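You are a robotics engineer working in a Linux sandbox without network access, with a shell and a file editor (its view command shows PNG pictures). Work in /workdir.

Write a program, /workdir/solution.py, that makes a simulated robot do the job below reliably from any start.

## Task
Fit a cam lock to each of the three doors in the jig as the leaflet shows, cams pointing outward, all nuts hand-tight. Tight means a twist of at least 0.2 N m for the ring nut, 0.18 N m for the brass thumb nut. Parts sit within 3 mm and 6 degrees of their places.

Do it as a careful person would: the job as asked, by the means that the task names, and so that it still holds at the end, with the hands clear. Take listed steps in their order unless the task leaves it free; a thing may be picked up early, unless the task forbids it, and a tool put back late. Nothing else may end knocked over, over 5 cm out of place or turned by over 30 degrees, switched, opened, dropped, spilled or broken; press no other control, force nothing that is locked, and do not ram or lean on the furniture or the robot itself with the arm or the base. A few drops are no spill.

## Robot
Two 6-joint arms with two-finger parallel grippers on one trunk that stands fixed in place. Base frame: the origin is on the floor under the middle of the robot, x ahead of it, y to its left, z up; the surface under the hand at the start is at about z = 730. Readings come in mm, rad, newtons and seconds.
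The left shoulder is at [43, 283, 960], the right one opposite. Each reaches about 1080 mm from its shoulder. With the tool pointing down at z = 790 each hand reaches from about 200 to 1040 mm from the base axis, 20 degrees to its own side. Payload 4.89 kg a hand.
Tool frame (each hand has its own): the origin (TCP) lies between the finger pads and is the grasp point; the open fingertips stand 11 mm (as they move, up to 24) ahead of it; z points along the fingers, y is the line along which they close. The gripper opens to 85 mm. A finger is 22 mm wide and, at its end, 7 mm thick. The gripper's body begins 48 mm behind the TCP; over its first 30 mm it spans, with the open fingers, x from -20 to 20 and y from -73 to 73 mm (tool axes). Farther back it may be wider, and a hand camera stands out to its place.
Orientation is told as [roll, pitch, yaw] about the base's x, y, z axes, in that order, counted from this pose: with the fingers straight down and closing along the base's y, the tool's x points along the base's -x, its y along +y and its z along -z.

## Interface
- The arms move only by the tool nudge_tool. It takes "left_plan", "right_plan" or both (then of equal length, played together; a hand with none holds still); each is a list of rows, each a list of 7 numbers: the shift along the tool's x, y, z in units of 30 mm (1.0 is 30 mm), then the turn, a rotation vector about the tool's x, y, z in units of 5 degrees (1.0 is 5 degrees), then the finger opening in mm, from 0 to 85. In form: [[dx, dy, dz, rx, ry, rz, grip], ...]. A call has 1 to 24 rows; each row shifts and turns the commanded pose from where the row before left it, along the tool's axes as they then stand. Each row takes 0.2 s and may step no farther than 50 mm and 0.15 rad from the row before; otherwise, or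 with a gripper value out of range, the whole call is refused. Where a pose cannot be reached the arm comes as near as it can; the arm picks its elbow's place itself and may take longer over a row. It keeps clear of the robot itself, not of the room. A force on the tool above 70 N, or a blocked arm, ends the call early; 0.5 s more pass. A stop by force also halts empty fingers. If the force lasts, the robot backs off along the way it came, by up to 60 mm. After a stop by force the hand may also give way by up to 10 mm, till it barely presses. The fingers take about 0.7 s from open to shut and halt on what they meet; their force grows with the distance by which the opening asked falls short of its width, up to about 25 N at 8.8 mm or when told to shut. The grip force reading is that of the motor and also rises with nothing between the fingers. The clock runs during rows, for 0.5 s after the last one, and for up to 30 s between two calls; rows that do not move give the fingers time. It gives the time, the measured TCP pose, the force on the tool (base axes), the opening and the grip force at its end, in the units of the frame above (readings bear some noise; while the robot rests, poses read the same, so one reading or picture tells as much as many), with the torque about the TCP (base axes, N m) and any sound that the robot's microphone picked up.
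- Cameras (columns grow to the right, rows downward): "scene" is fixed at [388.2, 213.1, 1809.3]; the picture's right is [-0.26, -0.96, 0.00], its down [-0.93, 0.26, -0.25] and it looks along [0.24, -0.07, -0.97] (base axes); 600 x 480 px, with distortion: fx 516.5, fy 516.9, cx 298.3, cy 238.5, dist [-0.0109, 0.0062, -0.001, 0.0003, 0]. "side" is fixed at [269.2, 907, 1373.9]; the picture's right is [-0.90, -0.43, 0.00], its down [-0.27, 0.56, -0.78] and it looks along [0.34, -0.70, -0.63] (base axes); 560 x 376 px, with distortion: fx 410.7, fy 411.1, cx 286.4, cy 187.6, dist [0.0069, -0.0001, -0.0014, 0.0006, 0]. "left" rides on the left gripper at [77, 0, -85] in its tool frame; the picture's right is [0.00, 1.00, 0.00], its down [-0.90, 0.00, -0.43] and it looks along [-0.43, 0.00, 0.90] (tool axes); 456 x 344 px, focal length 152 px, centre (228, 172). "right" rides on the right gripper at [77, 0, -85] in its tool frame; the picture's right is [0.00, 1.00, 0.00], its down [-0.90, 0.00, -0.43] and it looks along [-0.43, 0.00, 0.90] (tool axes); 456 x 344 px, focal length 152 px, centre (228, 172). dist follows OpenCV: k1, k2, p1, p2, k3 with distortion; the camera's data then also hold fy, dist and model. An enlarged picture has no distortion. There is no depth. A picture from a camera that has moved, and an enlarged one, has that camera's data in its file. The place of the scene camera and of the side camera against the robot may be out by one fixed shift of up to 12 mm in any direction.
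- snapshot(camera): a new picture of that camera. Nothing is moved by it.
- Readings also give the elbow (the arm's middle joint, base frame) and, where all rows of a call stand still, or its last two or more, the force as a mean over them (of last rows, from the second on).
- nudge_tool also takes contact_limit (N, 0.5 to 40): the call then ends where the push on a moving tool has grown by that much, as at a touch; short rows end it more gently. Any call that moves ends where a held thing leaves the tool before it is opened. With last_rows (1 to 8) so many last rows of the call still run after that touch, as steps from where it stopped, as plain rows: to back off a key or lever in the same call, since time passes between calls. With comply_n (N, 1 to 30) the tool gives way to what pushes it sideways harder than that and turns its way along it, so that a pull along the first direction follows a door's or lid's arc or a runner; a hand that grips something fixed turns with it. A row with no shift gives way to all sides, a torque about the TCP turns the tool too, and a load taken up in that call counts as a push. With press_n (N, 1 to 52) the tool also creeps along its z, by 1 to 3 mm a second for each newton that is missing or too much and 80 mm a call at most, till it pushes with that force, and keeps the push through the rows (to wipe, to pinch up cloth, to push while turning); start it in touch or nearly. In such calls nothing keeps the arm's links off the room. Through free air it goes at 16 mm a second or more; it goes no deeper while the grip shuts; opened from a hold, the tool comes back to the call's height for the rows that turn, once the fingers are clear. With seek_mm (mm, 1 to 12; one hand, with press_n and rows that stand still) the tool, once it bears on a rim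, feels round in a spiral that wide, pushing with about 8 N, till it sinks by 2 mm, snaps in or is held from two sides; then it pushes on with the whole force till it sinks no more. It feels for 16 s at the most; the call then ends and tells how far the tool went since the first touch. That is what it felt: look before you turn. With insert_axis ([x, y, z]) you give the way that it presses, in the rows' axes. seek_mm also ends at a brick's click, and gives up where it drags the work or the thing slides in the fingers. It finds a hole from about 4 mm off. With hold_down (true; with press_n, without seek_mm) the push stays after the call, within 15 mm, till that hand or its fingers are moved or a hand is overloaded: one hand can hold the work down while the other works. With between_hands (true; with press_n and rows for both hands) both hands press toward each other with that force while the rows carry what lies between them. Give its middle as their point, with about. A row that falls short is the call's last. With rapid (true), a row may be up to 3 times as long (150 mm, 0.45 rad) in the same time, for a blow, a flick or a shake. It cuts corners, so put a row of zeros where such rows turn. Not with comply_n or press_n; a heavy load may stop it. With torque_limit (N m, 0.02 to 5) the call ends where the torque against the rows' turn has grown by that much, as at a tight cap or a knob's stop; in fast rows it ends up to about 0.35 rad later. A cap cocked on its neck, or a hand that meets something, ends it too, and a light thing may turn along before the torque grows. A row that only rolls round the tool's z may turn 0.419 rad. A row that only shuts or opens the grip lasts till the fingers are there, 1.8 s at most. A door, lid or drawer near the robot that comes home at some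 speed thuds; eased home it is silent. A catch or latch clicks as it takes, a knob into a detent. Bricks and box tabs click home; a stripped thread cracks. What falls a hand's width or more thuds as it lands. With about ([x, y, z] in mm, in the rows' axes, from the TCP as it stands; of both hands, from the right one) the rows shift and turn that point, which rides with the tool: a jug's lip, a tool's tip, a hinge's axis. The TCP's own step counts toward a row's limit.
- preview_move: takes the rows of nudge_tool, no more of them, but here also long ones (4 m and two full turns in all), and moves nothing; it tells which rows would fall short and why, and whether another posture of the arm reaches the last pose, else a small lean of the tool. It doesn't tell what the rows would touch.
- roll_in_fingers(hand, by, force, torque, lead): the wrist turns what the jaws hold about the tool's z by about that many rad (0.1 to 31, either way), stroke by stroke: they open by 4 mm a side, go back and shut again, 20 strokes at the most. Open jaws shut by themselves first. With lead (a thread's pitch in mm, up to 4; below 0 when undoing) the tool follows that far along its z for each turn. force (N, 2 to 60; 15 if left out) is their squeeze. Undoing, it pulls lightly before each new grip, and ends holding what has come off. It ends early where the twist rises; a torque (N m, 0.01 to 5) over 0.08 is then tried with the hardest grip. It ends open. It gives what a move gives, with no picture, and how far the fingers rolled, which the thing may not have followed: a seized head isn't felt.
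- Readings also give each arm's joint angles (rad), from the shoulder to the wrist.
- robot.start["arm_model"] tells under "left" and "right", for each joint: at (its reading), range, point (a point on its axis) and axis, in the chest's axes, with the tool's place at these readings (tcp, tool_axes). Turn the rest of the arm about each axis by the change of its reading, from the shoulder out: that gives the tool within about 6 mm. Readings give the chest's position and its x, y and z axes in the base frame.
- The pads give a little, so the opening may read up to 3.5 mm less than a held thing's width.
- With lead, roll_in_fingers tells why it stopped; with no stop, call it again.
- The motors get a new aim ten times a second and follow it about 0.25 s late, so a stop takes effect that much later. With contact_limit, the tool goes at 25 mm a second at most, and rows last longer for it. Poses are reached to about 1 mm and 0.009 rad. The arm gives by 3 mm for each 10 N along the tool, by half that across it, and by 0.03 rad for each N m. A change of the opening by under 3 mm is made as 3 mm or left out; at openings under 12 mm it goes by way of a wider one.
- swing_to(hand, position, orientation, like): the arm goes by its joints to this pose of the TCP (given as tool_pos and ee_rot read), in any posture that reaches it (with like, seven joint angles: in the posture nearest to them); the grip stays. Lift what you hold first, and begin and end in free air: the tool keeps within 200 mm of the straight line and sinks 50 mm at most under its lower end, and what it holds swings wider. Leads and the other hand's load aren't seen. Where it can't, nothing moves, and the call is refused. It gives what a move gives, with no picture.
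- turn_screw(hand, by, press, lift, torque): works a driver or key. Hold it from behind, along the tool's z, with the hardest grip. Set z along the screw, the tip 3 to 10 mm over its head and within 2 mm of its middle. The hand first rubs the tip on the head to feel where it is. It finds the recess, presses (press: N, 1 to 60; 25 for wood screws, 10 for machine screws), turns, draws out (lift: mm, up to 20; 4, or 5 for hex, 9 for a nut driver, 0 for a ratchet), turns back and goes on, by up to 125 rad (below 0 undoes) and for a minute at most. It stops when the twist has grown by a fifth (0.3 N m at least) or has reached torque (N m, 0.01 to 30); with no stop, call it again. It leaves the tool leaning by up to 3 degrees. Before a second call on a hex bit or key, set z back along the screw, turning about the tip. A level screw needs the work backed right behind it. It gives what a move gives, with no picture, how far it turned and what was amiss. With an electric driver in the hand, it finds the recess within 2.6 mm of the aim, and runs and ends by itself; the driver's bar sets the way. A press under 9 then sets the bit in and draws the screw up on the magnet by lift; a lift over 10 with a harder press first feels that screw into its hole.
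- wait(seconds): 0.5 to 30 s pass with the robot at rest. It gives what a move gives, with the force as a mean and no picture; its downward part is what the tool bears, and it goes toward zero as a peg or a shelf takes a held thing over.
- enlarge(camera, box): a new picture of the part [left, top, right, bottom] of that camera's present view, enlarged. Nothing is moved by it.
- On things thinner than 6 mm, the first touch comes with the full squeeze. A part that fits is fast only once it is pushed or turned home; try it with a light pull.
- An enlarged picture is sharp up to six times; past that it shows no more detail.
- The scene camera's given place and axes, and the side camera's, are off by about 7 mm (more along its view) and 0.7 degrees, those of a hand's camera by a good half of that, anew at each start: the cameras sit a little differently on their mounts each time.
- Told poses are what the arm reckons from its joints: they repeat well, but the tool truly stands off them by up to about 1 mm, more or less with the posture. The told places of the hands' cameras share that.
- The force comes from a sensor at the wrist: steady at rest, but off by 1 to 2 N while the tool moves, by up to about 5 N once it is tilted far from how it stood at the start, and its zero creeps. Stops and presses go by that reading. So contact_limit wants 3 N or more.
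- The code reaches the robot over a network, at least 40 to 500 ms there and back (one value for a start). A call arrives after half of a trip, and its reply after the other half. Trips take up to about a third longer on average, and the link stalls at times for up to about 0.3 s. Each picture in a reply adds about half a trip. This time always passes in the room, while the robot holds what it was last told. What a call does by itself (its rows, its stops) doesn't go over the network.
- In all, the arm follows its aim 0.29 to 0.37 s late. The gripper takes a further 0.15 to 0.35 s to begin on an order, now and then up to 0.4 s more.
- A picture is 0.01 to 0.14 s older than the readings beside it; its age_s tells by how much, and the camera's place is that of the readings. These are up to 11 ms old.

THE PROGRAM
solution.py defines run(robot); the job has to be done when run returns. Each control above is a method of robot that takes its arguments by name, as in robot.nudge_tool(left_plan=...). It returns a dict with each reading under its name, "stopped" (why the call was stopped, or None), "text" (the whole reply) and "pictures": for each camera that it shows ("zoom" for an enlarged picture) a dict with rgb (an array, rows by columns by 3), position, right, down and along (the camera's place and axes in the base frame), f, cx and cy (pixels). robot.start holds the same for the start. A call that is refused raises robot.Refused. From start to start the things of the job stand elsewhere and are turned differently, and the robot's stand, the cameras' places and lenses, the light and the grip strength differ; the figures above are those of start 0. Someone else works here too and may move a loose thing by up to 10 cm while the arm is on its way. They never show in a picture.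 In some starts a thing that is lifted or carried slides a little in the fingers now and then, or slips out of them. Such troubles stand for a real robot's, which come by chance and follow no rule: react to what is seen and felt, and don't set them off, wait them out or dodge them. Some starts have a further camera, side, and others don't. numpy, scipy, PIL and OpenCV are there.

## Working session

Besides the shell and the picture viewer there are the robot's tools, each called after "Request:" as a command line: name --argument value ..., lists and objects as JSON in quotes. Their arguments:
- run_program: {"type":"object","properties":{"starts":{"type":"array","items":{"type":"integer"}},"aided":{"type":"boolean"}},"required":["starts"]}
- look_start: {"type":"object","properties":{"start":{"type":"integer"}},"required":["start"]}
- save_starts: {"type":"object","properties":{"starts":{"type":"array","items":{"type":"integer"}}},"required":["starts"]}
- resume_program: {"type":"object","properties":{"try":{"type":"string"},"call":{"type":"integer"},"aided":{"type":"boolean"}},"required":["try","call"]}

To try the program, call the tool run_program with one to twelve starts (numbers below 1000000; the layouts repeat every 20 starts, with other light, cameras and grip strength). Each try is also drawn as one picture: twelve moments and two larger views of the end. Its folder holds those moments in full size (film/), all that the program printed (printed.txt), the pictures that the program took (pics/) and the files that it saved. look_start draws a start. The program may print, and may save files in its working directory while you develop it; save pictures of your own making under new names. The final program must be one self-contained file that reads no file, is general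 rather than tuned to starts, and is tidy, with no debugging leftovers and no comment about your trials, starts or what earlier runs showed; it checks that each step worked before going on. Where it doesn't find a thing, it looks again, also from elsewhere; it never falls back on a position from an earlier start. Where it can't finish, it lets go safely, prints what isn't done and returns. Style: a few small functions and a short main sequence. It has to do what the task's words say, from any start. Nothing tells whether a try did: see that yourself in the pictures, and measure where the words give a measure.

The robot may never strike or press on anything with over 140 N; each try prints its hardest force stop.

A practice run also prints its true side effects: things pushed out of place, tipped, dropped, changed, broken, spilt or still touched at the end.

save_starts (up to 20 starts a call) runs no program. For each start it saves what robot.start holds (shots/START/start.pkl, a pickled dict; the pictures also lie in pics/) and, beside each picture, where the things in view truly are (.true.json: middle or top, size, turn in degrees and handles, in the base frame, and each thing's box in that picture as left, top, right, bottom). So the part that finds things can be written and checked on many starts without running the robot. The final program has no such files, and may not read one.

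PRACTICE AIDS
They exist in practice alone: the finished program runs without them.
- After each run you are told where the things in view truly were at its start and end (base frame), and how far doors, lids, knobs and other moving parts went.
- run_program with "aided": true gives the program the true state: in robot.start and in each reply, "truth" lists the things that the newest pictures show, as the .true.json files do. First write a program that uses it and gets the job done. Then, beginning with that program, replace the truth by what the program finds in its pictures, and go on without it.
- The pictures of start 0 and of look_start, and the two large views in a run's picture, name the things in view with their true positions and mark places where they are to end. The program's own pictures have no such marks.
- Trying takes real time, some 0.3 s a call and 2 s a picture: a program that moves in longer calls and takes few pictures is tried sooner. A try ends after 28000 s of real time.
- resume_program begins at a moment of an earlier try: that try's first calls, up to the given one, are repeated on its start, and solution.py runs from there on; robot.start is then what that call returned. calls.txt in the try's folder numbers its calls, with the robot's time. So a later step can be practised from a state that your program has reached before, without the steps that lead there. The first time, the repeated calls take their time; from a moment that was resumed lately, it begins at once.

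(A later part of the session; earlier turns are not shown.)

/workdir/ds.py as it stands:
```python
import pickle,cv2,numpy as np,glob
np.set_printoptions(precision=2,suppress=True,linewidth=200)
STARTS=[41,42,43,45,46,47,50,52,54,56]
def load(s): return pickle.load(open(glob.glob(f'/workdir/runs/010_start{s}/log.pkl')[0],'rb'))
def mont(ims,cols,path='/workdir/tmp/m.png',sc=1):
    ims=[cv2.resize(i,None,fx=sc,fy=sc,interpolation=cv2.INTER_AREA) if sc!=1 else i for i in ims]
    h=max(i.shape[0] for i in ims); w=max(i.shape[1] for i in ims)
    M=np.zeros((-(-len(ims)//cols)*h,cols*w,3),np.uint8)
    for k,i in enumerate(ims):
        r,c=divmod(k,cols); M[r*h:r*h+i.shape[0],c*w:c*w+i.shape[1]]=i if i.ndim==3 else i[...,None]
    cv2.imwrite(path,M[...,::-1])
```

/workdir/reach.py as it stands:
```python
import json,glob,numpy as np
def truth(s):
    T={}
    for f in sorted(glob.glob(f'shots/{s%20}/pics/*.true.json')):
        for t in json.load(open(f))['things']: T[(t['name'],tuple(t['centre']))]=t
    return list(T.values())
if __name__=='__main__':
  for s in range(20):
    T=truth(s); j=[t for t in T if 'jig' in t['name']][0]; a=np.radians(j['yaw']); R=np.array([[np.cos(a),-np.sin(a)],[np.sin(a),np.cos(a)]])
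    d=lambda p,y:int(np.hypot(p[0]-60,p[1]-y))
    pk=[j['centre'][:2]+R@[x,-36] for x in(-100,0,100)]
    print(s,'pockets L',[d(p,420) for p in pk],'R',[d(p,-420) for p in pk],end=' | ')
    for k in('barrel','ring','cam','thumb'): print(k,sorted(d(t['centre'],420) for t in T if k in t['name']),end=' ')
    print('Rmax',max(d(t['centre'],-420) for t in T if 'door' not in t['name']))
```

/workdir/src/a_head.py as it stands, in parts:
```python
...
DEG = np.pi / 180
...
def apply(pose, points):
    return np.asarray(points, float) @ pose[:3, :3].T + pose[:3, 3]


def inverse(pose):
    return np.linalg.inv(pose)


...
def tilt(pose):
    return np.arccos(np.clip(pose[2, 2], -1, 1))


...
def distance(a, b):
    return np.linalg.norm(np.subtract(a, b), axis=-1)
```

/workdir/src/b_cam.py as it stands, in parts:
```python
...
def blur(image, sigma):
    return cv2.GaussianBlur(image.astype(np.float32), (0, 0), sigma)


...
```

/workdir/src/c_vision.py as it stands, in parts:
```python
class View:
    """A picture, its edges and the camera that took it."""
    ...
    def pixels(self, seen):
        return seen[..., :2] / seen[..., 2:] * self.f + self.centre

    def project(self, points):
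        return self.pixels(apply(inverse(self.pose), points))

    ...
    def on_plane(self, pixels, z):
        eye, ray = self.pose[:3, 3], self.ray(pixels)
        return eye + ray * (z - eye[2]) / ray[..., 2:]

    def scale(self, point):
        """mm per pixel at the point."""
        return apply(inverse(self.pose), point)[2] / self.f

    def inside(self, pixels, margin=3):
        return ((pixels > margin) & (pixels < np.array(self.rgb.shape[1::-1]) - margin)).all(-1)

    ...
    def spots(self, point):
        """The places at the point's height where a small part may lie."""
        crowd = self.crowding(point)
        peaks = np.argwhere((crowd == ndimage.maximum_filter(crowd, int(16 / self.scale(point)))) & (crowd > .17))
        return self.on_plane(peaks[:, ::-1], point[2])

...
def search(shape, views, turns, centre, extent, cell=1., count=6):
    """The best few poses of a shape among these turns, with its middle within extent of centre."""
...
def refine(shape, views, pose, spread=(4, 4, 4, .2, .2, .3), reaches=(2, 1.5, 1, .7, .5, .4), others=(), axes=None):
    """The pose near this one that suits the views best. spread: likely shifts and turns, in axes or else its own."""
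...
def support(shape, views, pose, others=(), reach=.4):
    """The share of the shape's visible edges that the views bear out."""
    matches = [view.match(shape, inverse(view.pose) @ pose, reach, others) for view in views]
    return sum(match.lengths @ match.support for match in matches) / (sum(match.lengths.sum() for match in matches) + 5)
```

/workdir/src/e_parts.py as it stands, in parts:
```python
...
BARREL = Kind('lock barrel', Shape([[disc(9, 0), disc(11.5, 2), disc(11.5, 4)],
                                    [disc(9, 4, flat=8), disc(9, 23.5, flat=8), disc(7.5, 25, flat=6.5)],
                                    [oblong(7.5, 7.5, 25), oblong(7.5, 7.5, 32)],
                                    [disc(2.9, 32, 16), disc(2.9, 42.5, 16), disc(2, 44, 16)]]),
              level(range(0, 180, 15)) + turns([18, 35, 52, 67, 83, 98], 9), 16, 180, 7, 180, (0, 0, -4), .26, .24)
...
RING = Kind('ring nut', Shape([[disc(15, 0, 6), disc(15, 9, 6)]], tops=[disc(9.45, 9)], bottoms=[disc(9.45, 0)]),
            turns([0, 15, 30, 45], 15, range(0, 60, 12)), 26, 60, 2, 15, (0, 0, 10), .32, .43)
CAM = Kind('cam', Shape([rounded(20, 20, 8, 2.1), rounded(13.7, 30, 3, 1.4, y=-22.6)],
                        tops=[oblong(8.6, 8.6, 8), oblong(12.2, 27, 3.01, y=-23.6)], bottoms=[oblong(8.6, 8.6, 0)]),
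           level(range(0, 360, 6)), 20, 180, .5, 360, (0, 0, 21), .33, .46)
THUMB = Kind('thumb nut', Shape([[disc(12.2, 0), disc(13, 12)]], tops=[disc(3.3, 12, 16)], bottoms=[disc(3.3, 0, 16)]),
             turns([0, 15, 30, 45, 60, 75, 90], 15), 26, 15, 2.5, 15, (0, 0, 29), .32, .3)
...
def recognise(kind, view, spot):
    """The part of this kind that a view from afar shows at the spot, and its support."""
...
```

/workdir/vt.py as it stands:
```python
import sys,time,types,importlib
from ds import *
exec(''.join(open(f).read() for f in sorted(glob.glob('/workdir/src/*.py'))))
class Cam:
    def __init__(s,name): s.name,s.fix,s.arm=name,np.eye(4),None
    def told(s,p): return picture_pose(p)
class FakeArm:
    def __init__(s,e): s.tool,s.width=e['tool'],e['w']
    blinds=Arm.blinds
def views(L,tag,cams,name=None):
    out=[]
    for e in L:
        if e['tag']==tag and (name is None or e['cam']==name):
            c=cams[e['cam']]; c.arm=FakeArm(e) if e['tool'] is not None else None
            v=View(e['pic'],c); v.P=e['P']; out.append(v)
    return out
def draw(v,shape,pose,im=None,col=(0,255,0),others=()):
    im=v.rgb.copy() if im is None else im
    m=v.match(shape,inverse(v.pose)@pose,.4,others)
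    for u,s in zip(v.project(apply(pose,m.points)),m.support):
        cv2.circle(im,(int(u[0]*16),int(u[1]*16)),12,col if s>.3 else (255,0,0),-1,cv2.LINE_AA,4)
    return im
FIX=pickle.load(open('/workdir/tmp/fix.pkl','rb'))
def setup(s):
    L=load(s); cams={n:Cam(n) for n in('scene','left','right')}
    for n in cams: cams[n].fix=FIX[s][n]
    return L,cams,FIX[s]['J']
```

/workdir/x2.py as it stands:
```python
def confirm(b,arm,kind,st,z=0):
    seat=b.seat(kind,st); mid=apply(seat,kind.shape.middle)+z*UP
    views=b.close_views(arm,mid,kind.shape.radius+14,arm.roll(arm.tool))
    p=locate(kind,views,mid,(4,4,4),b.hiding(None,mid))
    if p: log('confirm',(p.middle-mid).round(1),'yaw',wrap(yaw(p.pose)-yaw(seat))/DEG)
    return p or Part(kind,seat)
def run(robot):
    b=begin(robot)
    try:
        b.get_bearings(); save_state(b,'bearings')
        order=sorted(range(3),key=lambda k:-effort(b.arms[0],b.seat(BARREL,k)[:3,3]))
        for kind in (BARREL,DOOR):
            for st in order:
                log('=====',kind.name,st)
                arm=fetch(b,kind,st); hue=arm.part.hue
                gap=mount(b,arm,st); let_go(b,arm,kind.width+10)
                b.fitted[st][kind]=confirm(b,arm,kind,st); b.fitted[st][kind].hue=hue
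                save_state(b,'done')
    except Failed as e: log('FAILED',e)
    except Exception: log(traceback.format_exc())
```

```bash
cd /workdir; for d in runs/013_*; do echo == $d; cat $d/out.txt | grep -v STATE | cut -c1-210; done
```

```text
== runs/013_start62
161 218   > nudge_tool {} ['the right forearm leant on something, up to 74 N', 'stops so far: 1', 'stopped in row 6 (right hand): the arm was blocked; the commanded pose is now the measured one']
161 218 FAILED the right arm did not get there: stopped in row 6 (right hand): the arm was blocked; the commanded pose is now the measured one
== runs/013_start66
48 87 survey 15 missing [] bad []
49 87 ===== lock barrel 0
55 108 locate lock barrel [507.9 -61.8 760.8] t0.2 y112.5 | true d[ 0.1 -0.2 -0.8] y113.0 t0 [0.51]
55 108 locate thumb nut [503.7 -13.9 736.6] t0.2 y-0.9 | true d[ 0.3 -0.1 -0.6] y52.0 t0 [0.67]
55 108 plan left open 28 lean 0 slant 0 roll -58 tipz 7.0
63 125 picked [508.1 -61.5 770. ] F[0.9 0.2 0.1] T[-0.03  0.14  0.01] w16.1/29
67 132 seat [ 0.   -0.54  0.5 ] y0.0 [ 0.   -0.54  0.5 ] y0.0 []
69 134 hold [-0.17 -0.02 -0.16] [ 0.01  0.12 -0.  ] [0.47, 0.47] w 16.1
75 151 mounted, gap 0.44 [671.6 211.2 778.1] F[-0.3  0.6  3.3] T[-0.08  0.08  0.01] w16.1/29
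83 161 locate lock barrel [671.5 211.4 768.8] t0.1 y166.8 | true d[ 0.5 -0.4 -0.8] y166.0 t0 [0.52]
83 161 confirm [ 0.7 -0.1  0.6] yaw 1.1
83 161 ===== lock barrel 1
89 171 locate lock barrel [528.   12.6 740.4] t97.4 y178.5 | true d[ 0.   0.4 -1.4] y176.0 t97 [0.41]
89 171 locate thumb nut [503.9 -14.  737.4] t1.1 y-0.7 | true d[ 0.1 -0.  -1.4] y52.0 t0 [0.65]
89 171 plan left open 28 lean 66 slant 31 roll 88 tipz 17.0
89 171 plan right open 28 lean 66 slant 31 roll 145 tipz 17.0
89 171 plan left open 28 lean 96 slant 2 roll 75 tipz 17.9
89 171 plan right open 28 lean 96 slant 2 roll 134 tipz 17.9
97 189 picked [530.6  20.2 758.6] F[ 0.3 -0.4  0.8] T[0.09 0.   0.01] w17.7/29
99 197   > nudge_tool {'contact_limit': 4} ['stopped in row 8 (left hand): CONTACT']
101 201 put down lock barrel [539.3  39.8 756. ] t0.2 y140.1 | true d[ 0.7  0.2 -4. ] y152.0 t0
107 209 locate lock barrel [540.2  39.9 752.9] t0.2 y152.5 | true d[-0.2  0.1 -0.9] y152.0 t0 [0.56]
107 209 plan left open 28 lean 0 slant 0 roll -88 tipz 7.0
111 220 picked [539.8  40.1 762.7] F[-0.2  0.5 -0.3] T[-0.07 -0.03  0.01] w16.1/29
115 226 seat [ 0.15 -0.27  0.55] y0.1 [ 0.15 -0.27  0.55] y0.1 []
117 228 hold [-0.1   0.17 -0.11] [ 0.01  0.04 -0.  ] [0.53, 0.53] w 16.1
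123 245   > nudge_tool {'contact_limit': 4} ['stopped in row 14 (left hand): CONTACT']
123 245 mounted, gap 0.4 [574.2 235.4 778.6] F[ 0.6 -0.1  0.1] T[0.01 0.05 0.02] w16.1/29
131 255 locate lock barrel [574.1 235.5 768.8] t0.2 y166.7 | true d[-0.1 -0.5 -0.8] y166.0 t0 [0.47]
131 255 confirm [ 0.2 -0.8  0.7] yaw 0.99
131 255 ===== lock barrel 2
138 268 locate lock barrel [ 767.9 -177.3  737.7] t100.3 y-169.6 | true d[ 0.1 -0.7  0.3] y-5.0 t100 [0.4]
138 268 plan right None
138 268 plan left None
138 268 plan right open 28 lean 102 slant 3 roll -164 tipz 17.8
138 268 plan left open 28 lean 102 slant 3 roll 154 tipz 17.8
146 287 picked [ 761.8 -175.1  760.5] F[ 0.6  0.4 -0.3] T[-0.01  0.09  0.01] w17.9/29
149 299   > nudge_tool {'contact_limit': 4} ['stopped in row 10 (right hand): CONTACT']
151 303 put down lock barrel [678.8  19.2 737.9] t100.7 y15.4 | true d[ 0.2 -0.2  0.1] y-166.0 t100
157 310 locate lock barrel [679.4  19.5 738.2] t99.7 y-172.2 | true d[-0.4 -0.5 -0.2] y-166.0 t100 [0.34]
157 310 plan right open 28 lean 66 slant 34 roll 27 tipz 17.9
157 310 plan left open 28 lean 66 slant 34 roll -23 tipz 17.9
157 310 plan right open 28 lean 102 slant 3 roll 24 tipz 17.8
157 310 plan left open 28 lean 102 slant 3 roll -22 tipz 17.8
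162 322 picked [670.3  18.2 758.4] F[-0.4 -2.1 -0.9] T[ 0.15 -0.11  0.1 ] w17.9/28
164 331   > nudge_tool {'contact_limit': 4} ['stopped in row 10 (right hand): CONTACT']
166 335 put down lock barrel [700.5  20.2 751.2] t0.2 y-60.3 | true d[ 0.5 -0.2  0.8] y-62.0 t0
172 344 locate lock barrel [700.7  20.5 751.9] t0.1 y118.1 | true d[ 0.3 -0.5  0.1] y-62.0 t0 [0.55]
172 344 plan right open 28 lean 0 slant 0 roll -3 tipz 7.0
176 353 picked [701.   20.1 761.3] F[0.  0.3 0.6] T[-0.03  0.02  0.  ] w16.1/28
180 359 seat [-0.15  0.03 -0.2 ] y-0.1 [-0.15  0.03 -0.2 ] y-0.1 []
182 361 hold [-0.18  0.26 -0.16] [0.01 0.05 0.  ] [0.44, 0.45] w 16.1
188 378   > nudge_tool {'contact_limit': 4} ['stopped in row 15 (right hand): CONTACT']
188 378 mounted, gap 0.38 [476.5 260.3 777.3] F[-0.3  0.   1. ] T[ 0.   -0.02  0.  ] w16.1/29
196 388 locate lock barrel [476.4 260.9 767.7] t0.1 y166.3 | true d[ 0.6 -0.9  0.3] y-14.0 t0 [0.52]
196 388 confirm [-0.5 -0.1 -0.2] yaw 0.63
196 388 ===== door 0
204 405 locate door [621.9 497.6 750.8] t0.6 y-80.6 | true d[0.1 0.4 1.2] y-81.0 t0 [0.66]
204 405 plan left open 70 lean 0 slant 1 roll 12 tipz 3.0
212 420 picked [622.3 498.3 767.9] F[ 0.   0.7 -0.1] T[-0.11 -0.01  0.  ] w58.0/29
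216 427 seat [ 0.88 -0.28  0.  ] y0.0 [-0.07 -0.59  0.85] y-0.0 [0.45]
218 430 hold [0.17 0.29 0.03] [-0.01 -0.25 -0.03] [0.61, 0.62] w 58.0
221 440   > nudge_tool {'contact_limit': 4} ['stopped in row 9 (left hand): CONTACT']
221 440 mounted, gap -0.06 [661.  175.7 772.8] F[0.3 0.4 1. ] T[-0.09  0.08 -0.03] w58.0/29
229 451 locate door [661.3 176.9 754.9] t1.2 y165.9 | true d[0.7 0.1 1.1] y166.0 t0 [0.55]
229 451 confirm [-0.6  0.3 -0.2] yaw 0.24
229 451 ===== door 1
235 460 locate door [635.9 410.7 751.4] t0.3 y-80.7 | true d[0.1 0.3 0.6] y-81.0 t0 [0.7]
235 460 plan left open 70 lean 0 slant 0 roll 3 tipz 2.0
242 474 picked [635.5 411.2 767.6] F[0.5 0.6 0.2] T[-0.08  0.06  0.01] w58.0/29
246 481 seat [ 0.38 -0.86  0.  ] y0.0 [-0.01 -0.44  0.55] y-0.0 [0.42]
248 484 hold [0.21 0.32 0.58] [ 0.   -0.17  0.16] [0.62, 0.62] w 58.0
254 500   > nudge_tool {'contact_limit': 4} ['stopped in row 11 (left hand): CONTACT']
254 500 mounted, gap -0.77 [564.2 201.4 771.5] F[0.7 0.3 1.2] T[-0.02  0.04  0.  ] w58.0/29
262 510 locate door [564.3 201.5 755. ] t1.2 y165.9 | true d[-0.3  0.5  1. ] y166.0 t0 [0.6]
262 510 confirm [-0.7  0.1 -0. ] yaw 0.27
262 510 ===== door 2
268 520 locate door [607.8 584.5 750.8] t0.6 y-80.7 | true d[-0.8 -0.5  1.2] y-81.0 t0 [0.69]
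268 520 plan left open 70 lean 0 slant 1 roll 21 tipz 3.0
275 535 picked [607.4 585.2 768.2] F[0.2 0.2 0.1] T[-0.03  0.06  0.01] w58.0/28
276 537   > nudge_tool {} ['stopped in row 9 (left hand): the held thing left the tool; the commanded pose is now the measured one']
276 537 FAILED the left arm did not get there: stopped in row 9 (left hand): the held thing left the tool; the commanded pose is now the measured one
== runs/013_start70
47 77 survey 15 missing [] bad ['lock barrel [826.2 -94.7 747.1] t102.1 y-4.8 | true d[ 7.8  2.7 -8.1] y172.0 t98']
48 77 ===== lock barrel 0
54 93 locate lock barrel [ 812.  -198.6  760.6] t0.1 y81.7 | true d[-0.  -0.4 -0.6] y83.0 t0 [0.5]
54 93 plan right open 28 lean 0 slant 0 roll 15 tipz 7.0
58 101 picked [ 812.2 -198.4  770.2] F[0.  0.1 0.6] T[-0.04  0.02  0.03] w16.1/40
62 107 seat [-0.42 -0.01 -0.19] y0.0 [-0.42 -0.01 -0.19] y0.0 []
64 110 hold [0.26 0.1  0.18] [-0.02 -0.12  0.  ] [0.48, 0.49] w 16.1
70 124   > nudge_tool {'contact_limit': 4} ['stopped in row 15 (right hand): CONTACT']
70 124 mounted, gap 0.94 [681.4 160.6 778.5] F[-0.2 -0.3  1.1] T[0.05 0.01 0.03] w16.1/40
78 135 locate lock barrel [680.8 160.7 768.4] t0.1 y90.2 | true d[ 0.2 -0.7 -0.4] y90.0 t0 [0.49]
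78 135 confirm [-0.4 -0.1  0.4] yaw -179.51
78 135 ===== lock barrel 1
84 144 locate lock barrel [ 754.3 -101.   751.2] t54.2 y78.8 | true d[-0.3  0.  -0.2] y-105.0 t54 [0.41]
84 144 plan right None
84 144 plan left None
84 144 plan right open 28 lean 102 slant 48 roll 79 tipz 17.6
84 144 plan left None
92 161 picked [ 758.  -121.   763.3] F[ 0.2 -0.3 -2.1] T[ 0.29  0.11 -0.02] w17.6/40
94 169   > nudge_tool {'contact_limit': 4} ['stopped in row 9 (right hand): CONTACT']
96 172 put down lock barrel [561.9 -80.  751.5] t54.1 y165.3 | true d[-14.9   3.  -13.5] y157.0 t100
102 178 locate lock barrel NONE [0.17]
102 178 FAILED the lock barrel is not where it was seen
```

```bash
cd /workdir && cat > vw.py <<'E'
from vt import *
def load_views(d):
    out=[]
    with open(glob.glob(f'/workdir/runs/{d}*/views.pkl')[0] if '/' not in d else d,'rb') as f:
        while True:
            try: out.append(pickle.load(f))
            except EOFError: return out
def mk(e):
    c=Cam(e['cam']); c.fix=e['fix']; T=e['told']
    v=View(dict(rgb=cv2.imdecode(e['png'],1),f=e['f'],cx=e['centre'][0]+.5,cy=e['centre'][1]+.5,position=T[:3,3],along=T[:3,2],right=T[:3,0]),c)
    v.blinds=e['blinds']; v.P=e['point']; v.e=e; return v
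def between(E,a,b): return [mk(e) for e in E if a<=e['call']<=b]
E
python3 - <<'E'
import os; os.chdir('/workdir')
from vw import *
E=load_views('013_start62')
print([(e['call'],e['by'][:6],e['cam'][0],e['point'][:2].round().astype(int).tolist()) for e in E if e['call']>36 and (e['call']<46 or e['call']>140)])
ims=[]
for e in E:
    if e['by']=='scan' and e['call']<46:
        v=mk(e); im=v.rgb.copy()
        for sp in v.spots(v.P):
            if np.abs(sp-v.P).max()<80:
                r=[recognise(k,v,sp)[1] for k in (THUMB,RING,CAM,BARREL)]; print(e['call'],sp.round(),np.round(r,2))
E
```

```text
[(37, 'find_d', 's', [663, 538]), (38, 'find_d', 's', [682, 452]), (39, 'find_d', 's', [644, 622]), (40, 'scan', 's', [700, -120]), (41, 'scan', 's', [700, 30]), (42, 'scan', 's', [550, -120]), (43, 'scan', 's', [550, 30]), (44, 'scan', 's', [850, -120]), (45, 'scan', 's', [700, -270]), (141, 'scan', 'r', [400, -120]), (144, 'survey', 'l', [550, 180]), (145, 'scan', 'l', [550, 180]), (147, 'survey', 'l', [400, 30]), (148, 'scan', 'l', [400, 30]), (151, 'survey', 'r', [850, -270]), (152, 'scan', 'r', [850, -270]), (154, 'survey', 'r', [400, -270]), (155, 'scan', 'r', [400, -270]), (158, 'survey', 'l', [400, 180]), (159, 'scan', 'l', [400, 180])]
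40 [ 774. -190.  745.] [0.   0.51 0.16 0.18]
40 [754. -77. 745.] [0.   0.23 0.24 0.44]
40 [710. -79. 745.] [0.   0.24 0.59 0.24]
40 [ 709. -143.  745.] [0.   0.24 0.57 0.26]
40 [676. -82. 745.] [0.   0.25 0.45 0.24]
40 [ 676. -144.  745.] [0.   0.22 0.42 0.21]
41 [776.  15. 745.] [0.   0.18 0.25 0.02]
41 [758. -36. 745.] [0.   0.27 0.23 0.46]
41 [743.  59. 745.] [0.   0.24 0.3  0.03]
41 [731.  22. 745.] [0.   0.64 0.24 0.2 ]
41 [712.  77. 745.] [0. 0. 0. 0.]
41 [717.  29. 745.] [0.   0.64 0.2  0.2 ]
41 [702.  98. 745.] [0. 0. 0. 0.]
41 [710. -16. 745.] [0.   0.22 0.59 0.28]
41 [680.  99. 745.] [0. 0. 0. 0.]
41 [675. -19. 745.] [0.   0.26 0.44 0.23]
41 [634. 107. 745.] [0. 0. 0. 0.]
41 [632.   6. 745.] [0.82 0.   0.   0.  ]
42 [ 602. -124.  745.] [0.   0.79 0.19 0.26]
42 [574. -79. 745.] [0.79 0.   0.   0.  ]
42 [ 537. -159.  745.] [0.51 0.24 0.21 0.2 ]
42 [ 535. -178.  745.] [0.55 0.   0.   0.  ]
43 [609.  77. 745.] [0. 0. 0. 0.]
43 [594.  57. 745.] [ 0.    0.22  0.34 -0.02]
43 [544.  17. 745.] [0.   0.18 0.23 0.03]
44 [898. -62. 745.] [0.5 0.  0.  0. ]
44 [869. -52. 745.] [0.   0.26 0.32 0.3 ]
44 [833. -71. 745.] [0.   0.25 0.33 0.13]
44 [ 785. -177.  745.] [0.   0.52 0.2  0.15]
44 [ 774. -191.  745.] [0.   0.52 0.17 0.16]
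```

View /workdir/runs/013_start62/film.png

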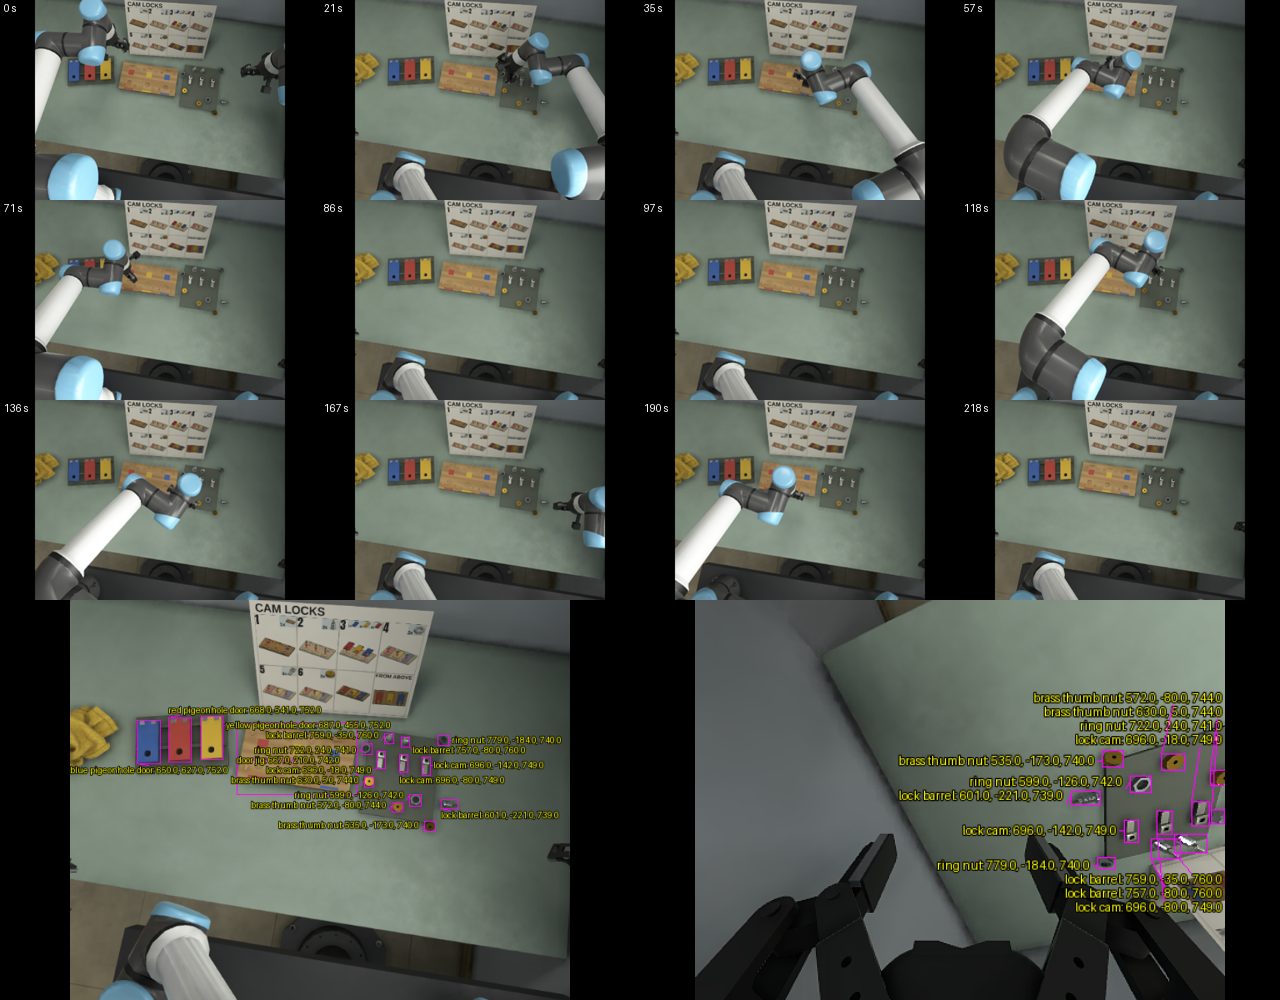

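```bash
cd /workdir && python3 - <<'E'
from vw import *
import json
for s in range(20):
    st=pickle.load(open(f'shots/{s}/start.pkl','rb')); p=st['pictures']['scene']; v=View(p,Cam('scene'))
    h,sat=cv2.split(cv2.cvtColor(blur(v.rgb,2)/255,cv2.COLOR_RGB2HSV))[:2]
    m=ndimage.binary_opening((h>80)&(h<165)&(sat>.1),iterations=3)
    lab,n=ndimage.label(m); m=lab==np.bincount(lab[m]).argmax()
    px=np.argwhere(m)[:,::-1]; P=v.on_plane(px,730)
    mid=P[(P[:,0]>400)&(P[:,0]<900)]
    e=mid[mid[:,1].argmin()]; u=v.project(e)
    print(s,'ymin %.0f%s'%(e[1],'' if v.inside(u,8) else '*'),'x %.0f..%.0f'%(P[:,0].min(),P[:,0].max()),end=' | ')
print()
E=load_views('013_start62')
print([(e['call'],e['point'][:2].round().astype(int).tolist()) for e in E if e['by']=='scan' and 45<e['call']<52])
for e in E:
    if e['by']=='scan' and distance(e['point'][:2],[550,-270])<1:
        v=mk(e)
        for sp in v.spots(v.P):
            if np.abs(sp-v.P).max()<80:
                p,b=recognise(BARREL,v,sp); print(e['call'],e['cam'],sp.round(),b,p and (p.middle,tilt(p.pose)/DEG,support(BARREL.shape,[v],p.pose,reach=.6)))
E
tail -3 runs/013_start62/calls.txt
```

```text
0 ymin -549* x 271..1123 | 1 ymin -463* x 246..1102 | 2 ymin -552 x 236..1085 | 3 ymin -241 x 242..936 | 4 ymin -557 x 422..1073 | 5 ymin -565* x 201..1087 | 6 ymin -245 x 482..726 | 7 ymin -377* x 278..1126 | 8 ymin -574* x 210..1075 | 9 ymin -690* x 563..1134 | 10 ymin -708* x 291..1159 | 11 ymin -124 x 899..1044 | 12 ymin -703* x 166..1040 | 13 ymin -564* x 190..1040 | 14 ymin -150 x 466..707 | 159 212.0 s enlarge
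160 216.1 s nudge_tool
161 217.7 s nudge_toolTraceback (most recent call last):
  File "<stdin>", line 7, in <module>
ValueError: attempt to get argmax of an empty sequence
```

```bash
cd /workdir && python3 - <<'E'
from vw import *
from reach import truth
ims=[]
for s in range(20):
    st=pickle.load(open(f'shots/{s}/start.pkl','rb')); v=View(st['pictures']['right'],Cam('right'))
    X,Y=np.meshgrid(np.arange(1200,100,-5.),np.arange(100,-900,-5.),indexing='ij'); P=np.dstack([X,Y,X*0+730])
    seen=apply(inverse(v.pose),P); u=v.pixels(seen).astype(np.float32); u[seen[...,2]<10]=-9
    im=cv2.remap(v.rgb,u[...,0],u[...,1],cv2.INTER_LINEAR); im=np.clip(im*1.4,0,255).astype(np.uint8)
    for y in(-500,-600,-700): cv2.line(im,(int((100-y)/5),90),(int((100-y)/5),130),(255,0,0),1)
    for x in (300,1000,1100): cv2.line(im,(0,int((1200-x)/5)),(30,int((1200-x)/5)),(255,0,0),1)
    j=[t for t in truth(s) if 'jig' in t['name']][0]['centre']
    cv2.putText(im,'%d: %d,%d'%(s,j[0],j[1]),(2,214),0,.45,(255,255,0),1); ims.append(im)
mont(ims,7)
E=load_views('013_start62')
print([(e['call'],e['point'][:2].round().astype(int).tolist()) for e in E if e['by']=='scan' and 45<e['call']<52])
for e in E:
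    if e['by']=='scan' and distance(e['point'][:2],[550,-270])<1:
        v=mk(e)
        for sp in v.spots(v.P):
            if np.abs(sp-v.P).max()<80:
                p,b=recognise(BARREL,v,sp); print(e['call'],e['cam'],sp.round(),b,p and (p.middle,tilt(p.pose)/DEG,support(BARREL.shape,[v],p.pose,reach=.6)))
E
```

```text
[(46, [850, 30]), (47, [550, -270]), (48, [700, 180]), (49, [400, -120]), (50, [550, 180]), (51, [400, 30])]
47 scene [ 599. -205.  745.] 0.2246133559651509 (array([ 600.99, -210.2 ,  744.58]), np.float64(18.82935989141206), np.float64(0.2246133559651509))
79 scene [ 599. -205.  745.] 0.22695872169880016 (array([ 600.95, -210.84,  744.58]), np.float64(18.885500855140368), np.float64(0.22695872169880016))
133 right [ 597. -234.  745.] 0.2249278678151416 (array([ 598.18, -222.22,  743.81]), np.float64(102.24426512586442), np.float64(0.4172131316123298))
133 right [ 597. -206.  745.] 0.22469420993442943 (array([ 598.13, -222.25,  743.94]), np.float64(102.23060254284323), np.float64(0.4177768746514919))
```

View /workdir/tmp/m.png

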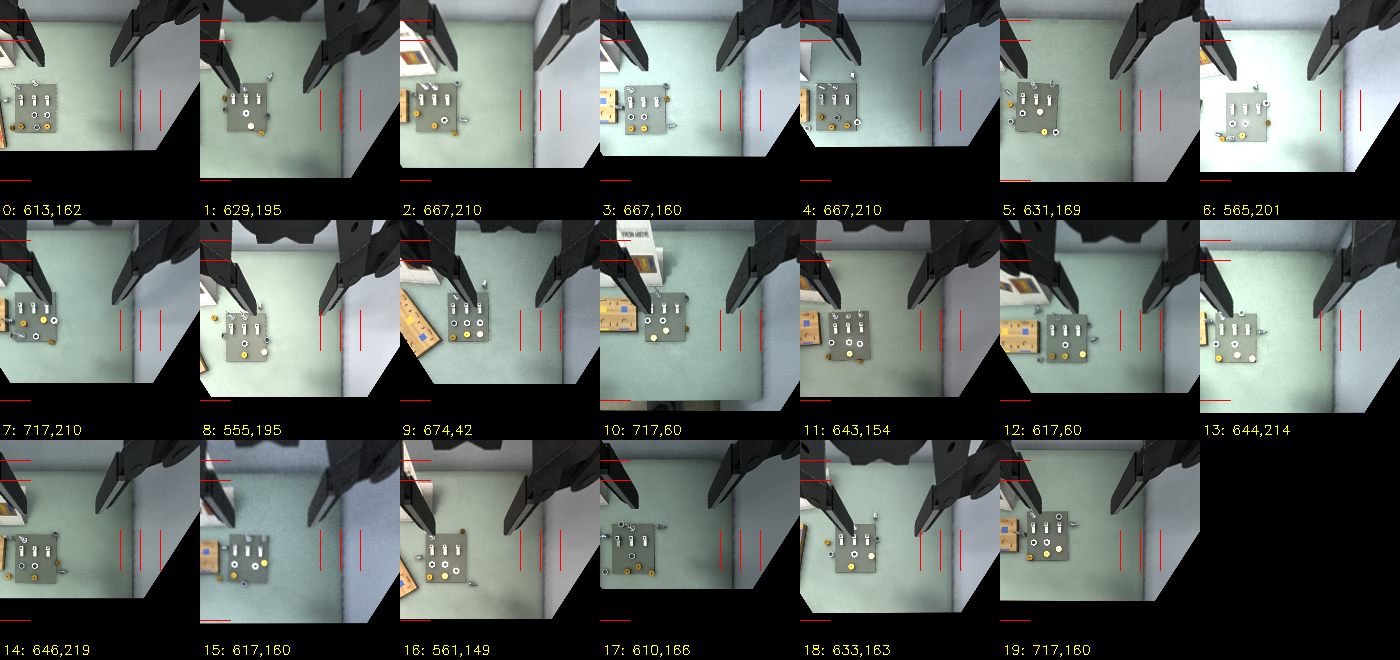

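```bash
cd /workdir && cat > t10.py <<'E'
from vw import *
E=load_views('013_start62'); v=between(E,47,47)[0]; sp=np.array([599,-205,745.]); sh=BARREL.shape
G=search(sh,[v],BARREL.turns,sp,(19,19,0),count=10); ims=[]
for g in G:
    p=refine(sh,[v],g,spread=(3,3,3,.1,.1,.3),reaches=(2,1.5,1,.7)); print(apply(p,sh.middle).round(),round(tilt(p)/DEG),round(support(sh,[v],p,reach=.6),2),end=' | ')
    u=v.project(np.array([601,-218,740.])).astype(int); ims.append(cv2.resize(draw(v,sh,p)[u[1]-70:u[1]+70,u[0]-70:u[0]+70],None,fx=2,fy=2))
ims[-1]=cv2.resize(v.rgb[u[1]-70:u[1]+70,u[0]-70:u[0]+70],None,fx=2,fy=2)
print(v.floor,v.scale(sp)); mont(ims,5)
E
python3 t10.py
```

```text
[ 601. -210.  745.] 19 0.22 | [ 600. -221.  745.] 97 0.36 | [ 595. -222.  745.] 92 0.25 | [ 601. -216.  745.] 56 0.23 | [ 595. -222.  746.] 82 0.22 | [ 596. -220.  745.] 35 0.19 | [ 601. -209.  745.] 2 0.19 | [ 601. -217.  745.] 16 0.22 | [ 605. -213.  745.] 35 0.18 | [ 599. -218.  745.] 16 0.21 | 1.5391911 0.5514128541347542
```

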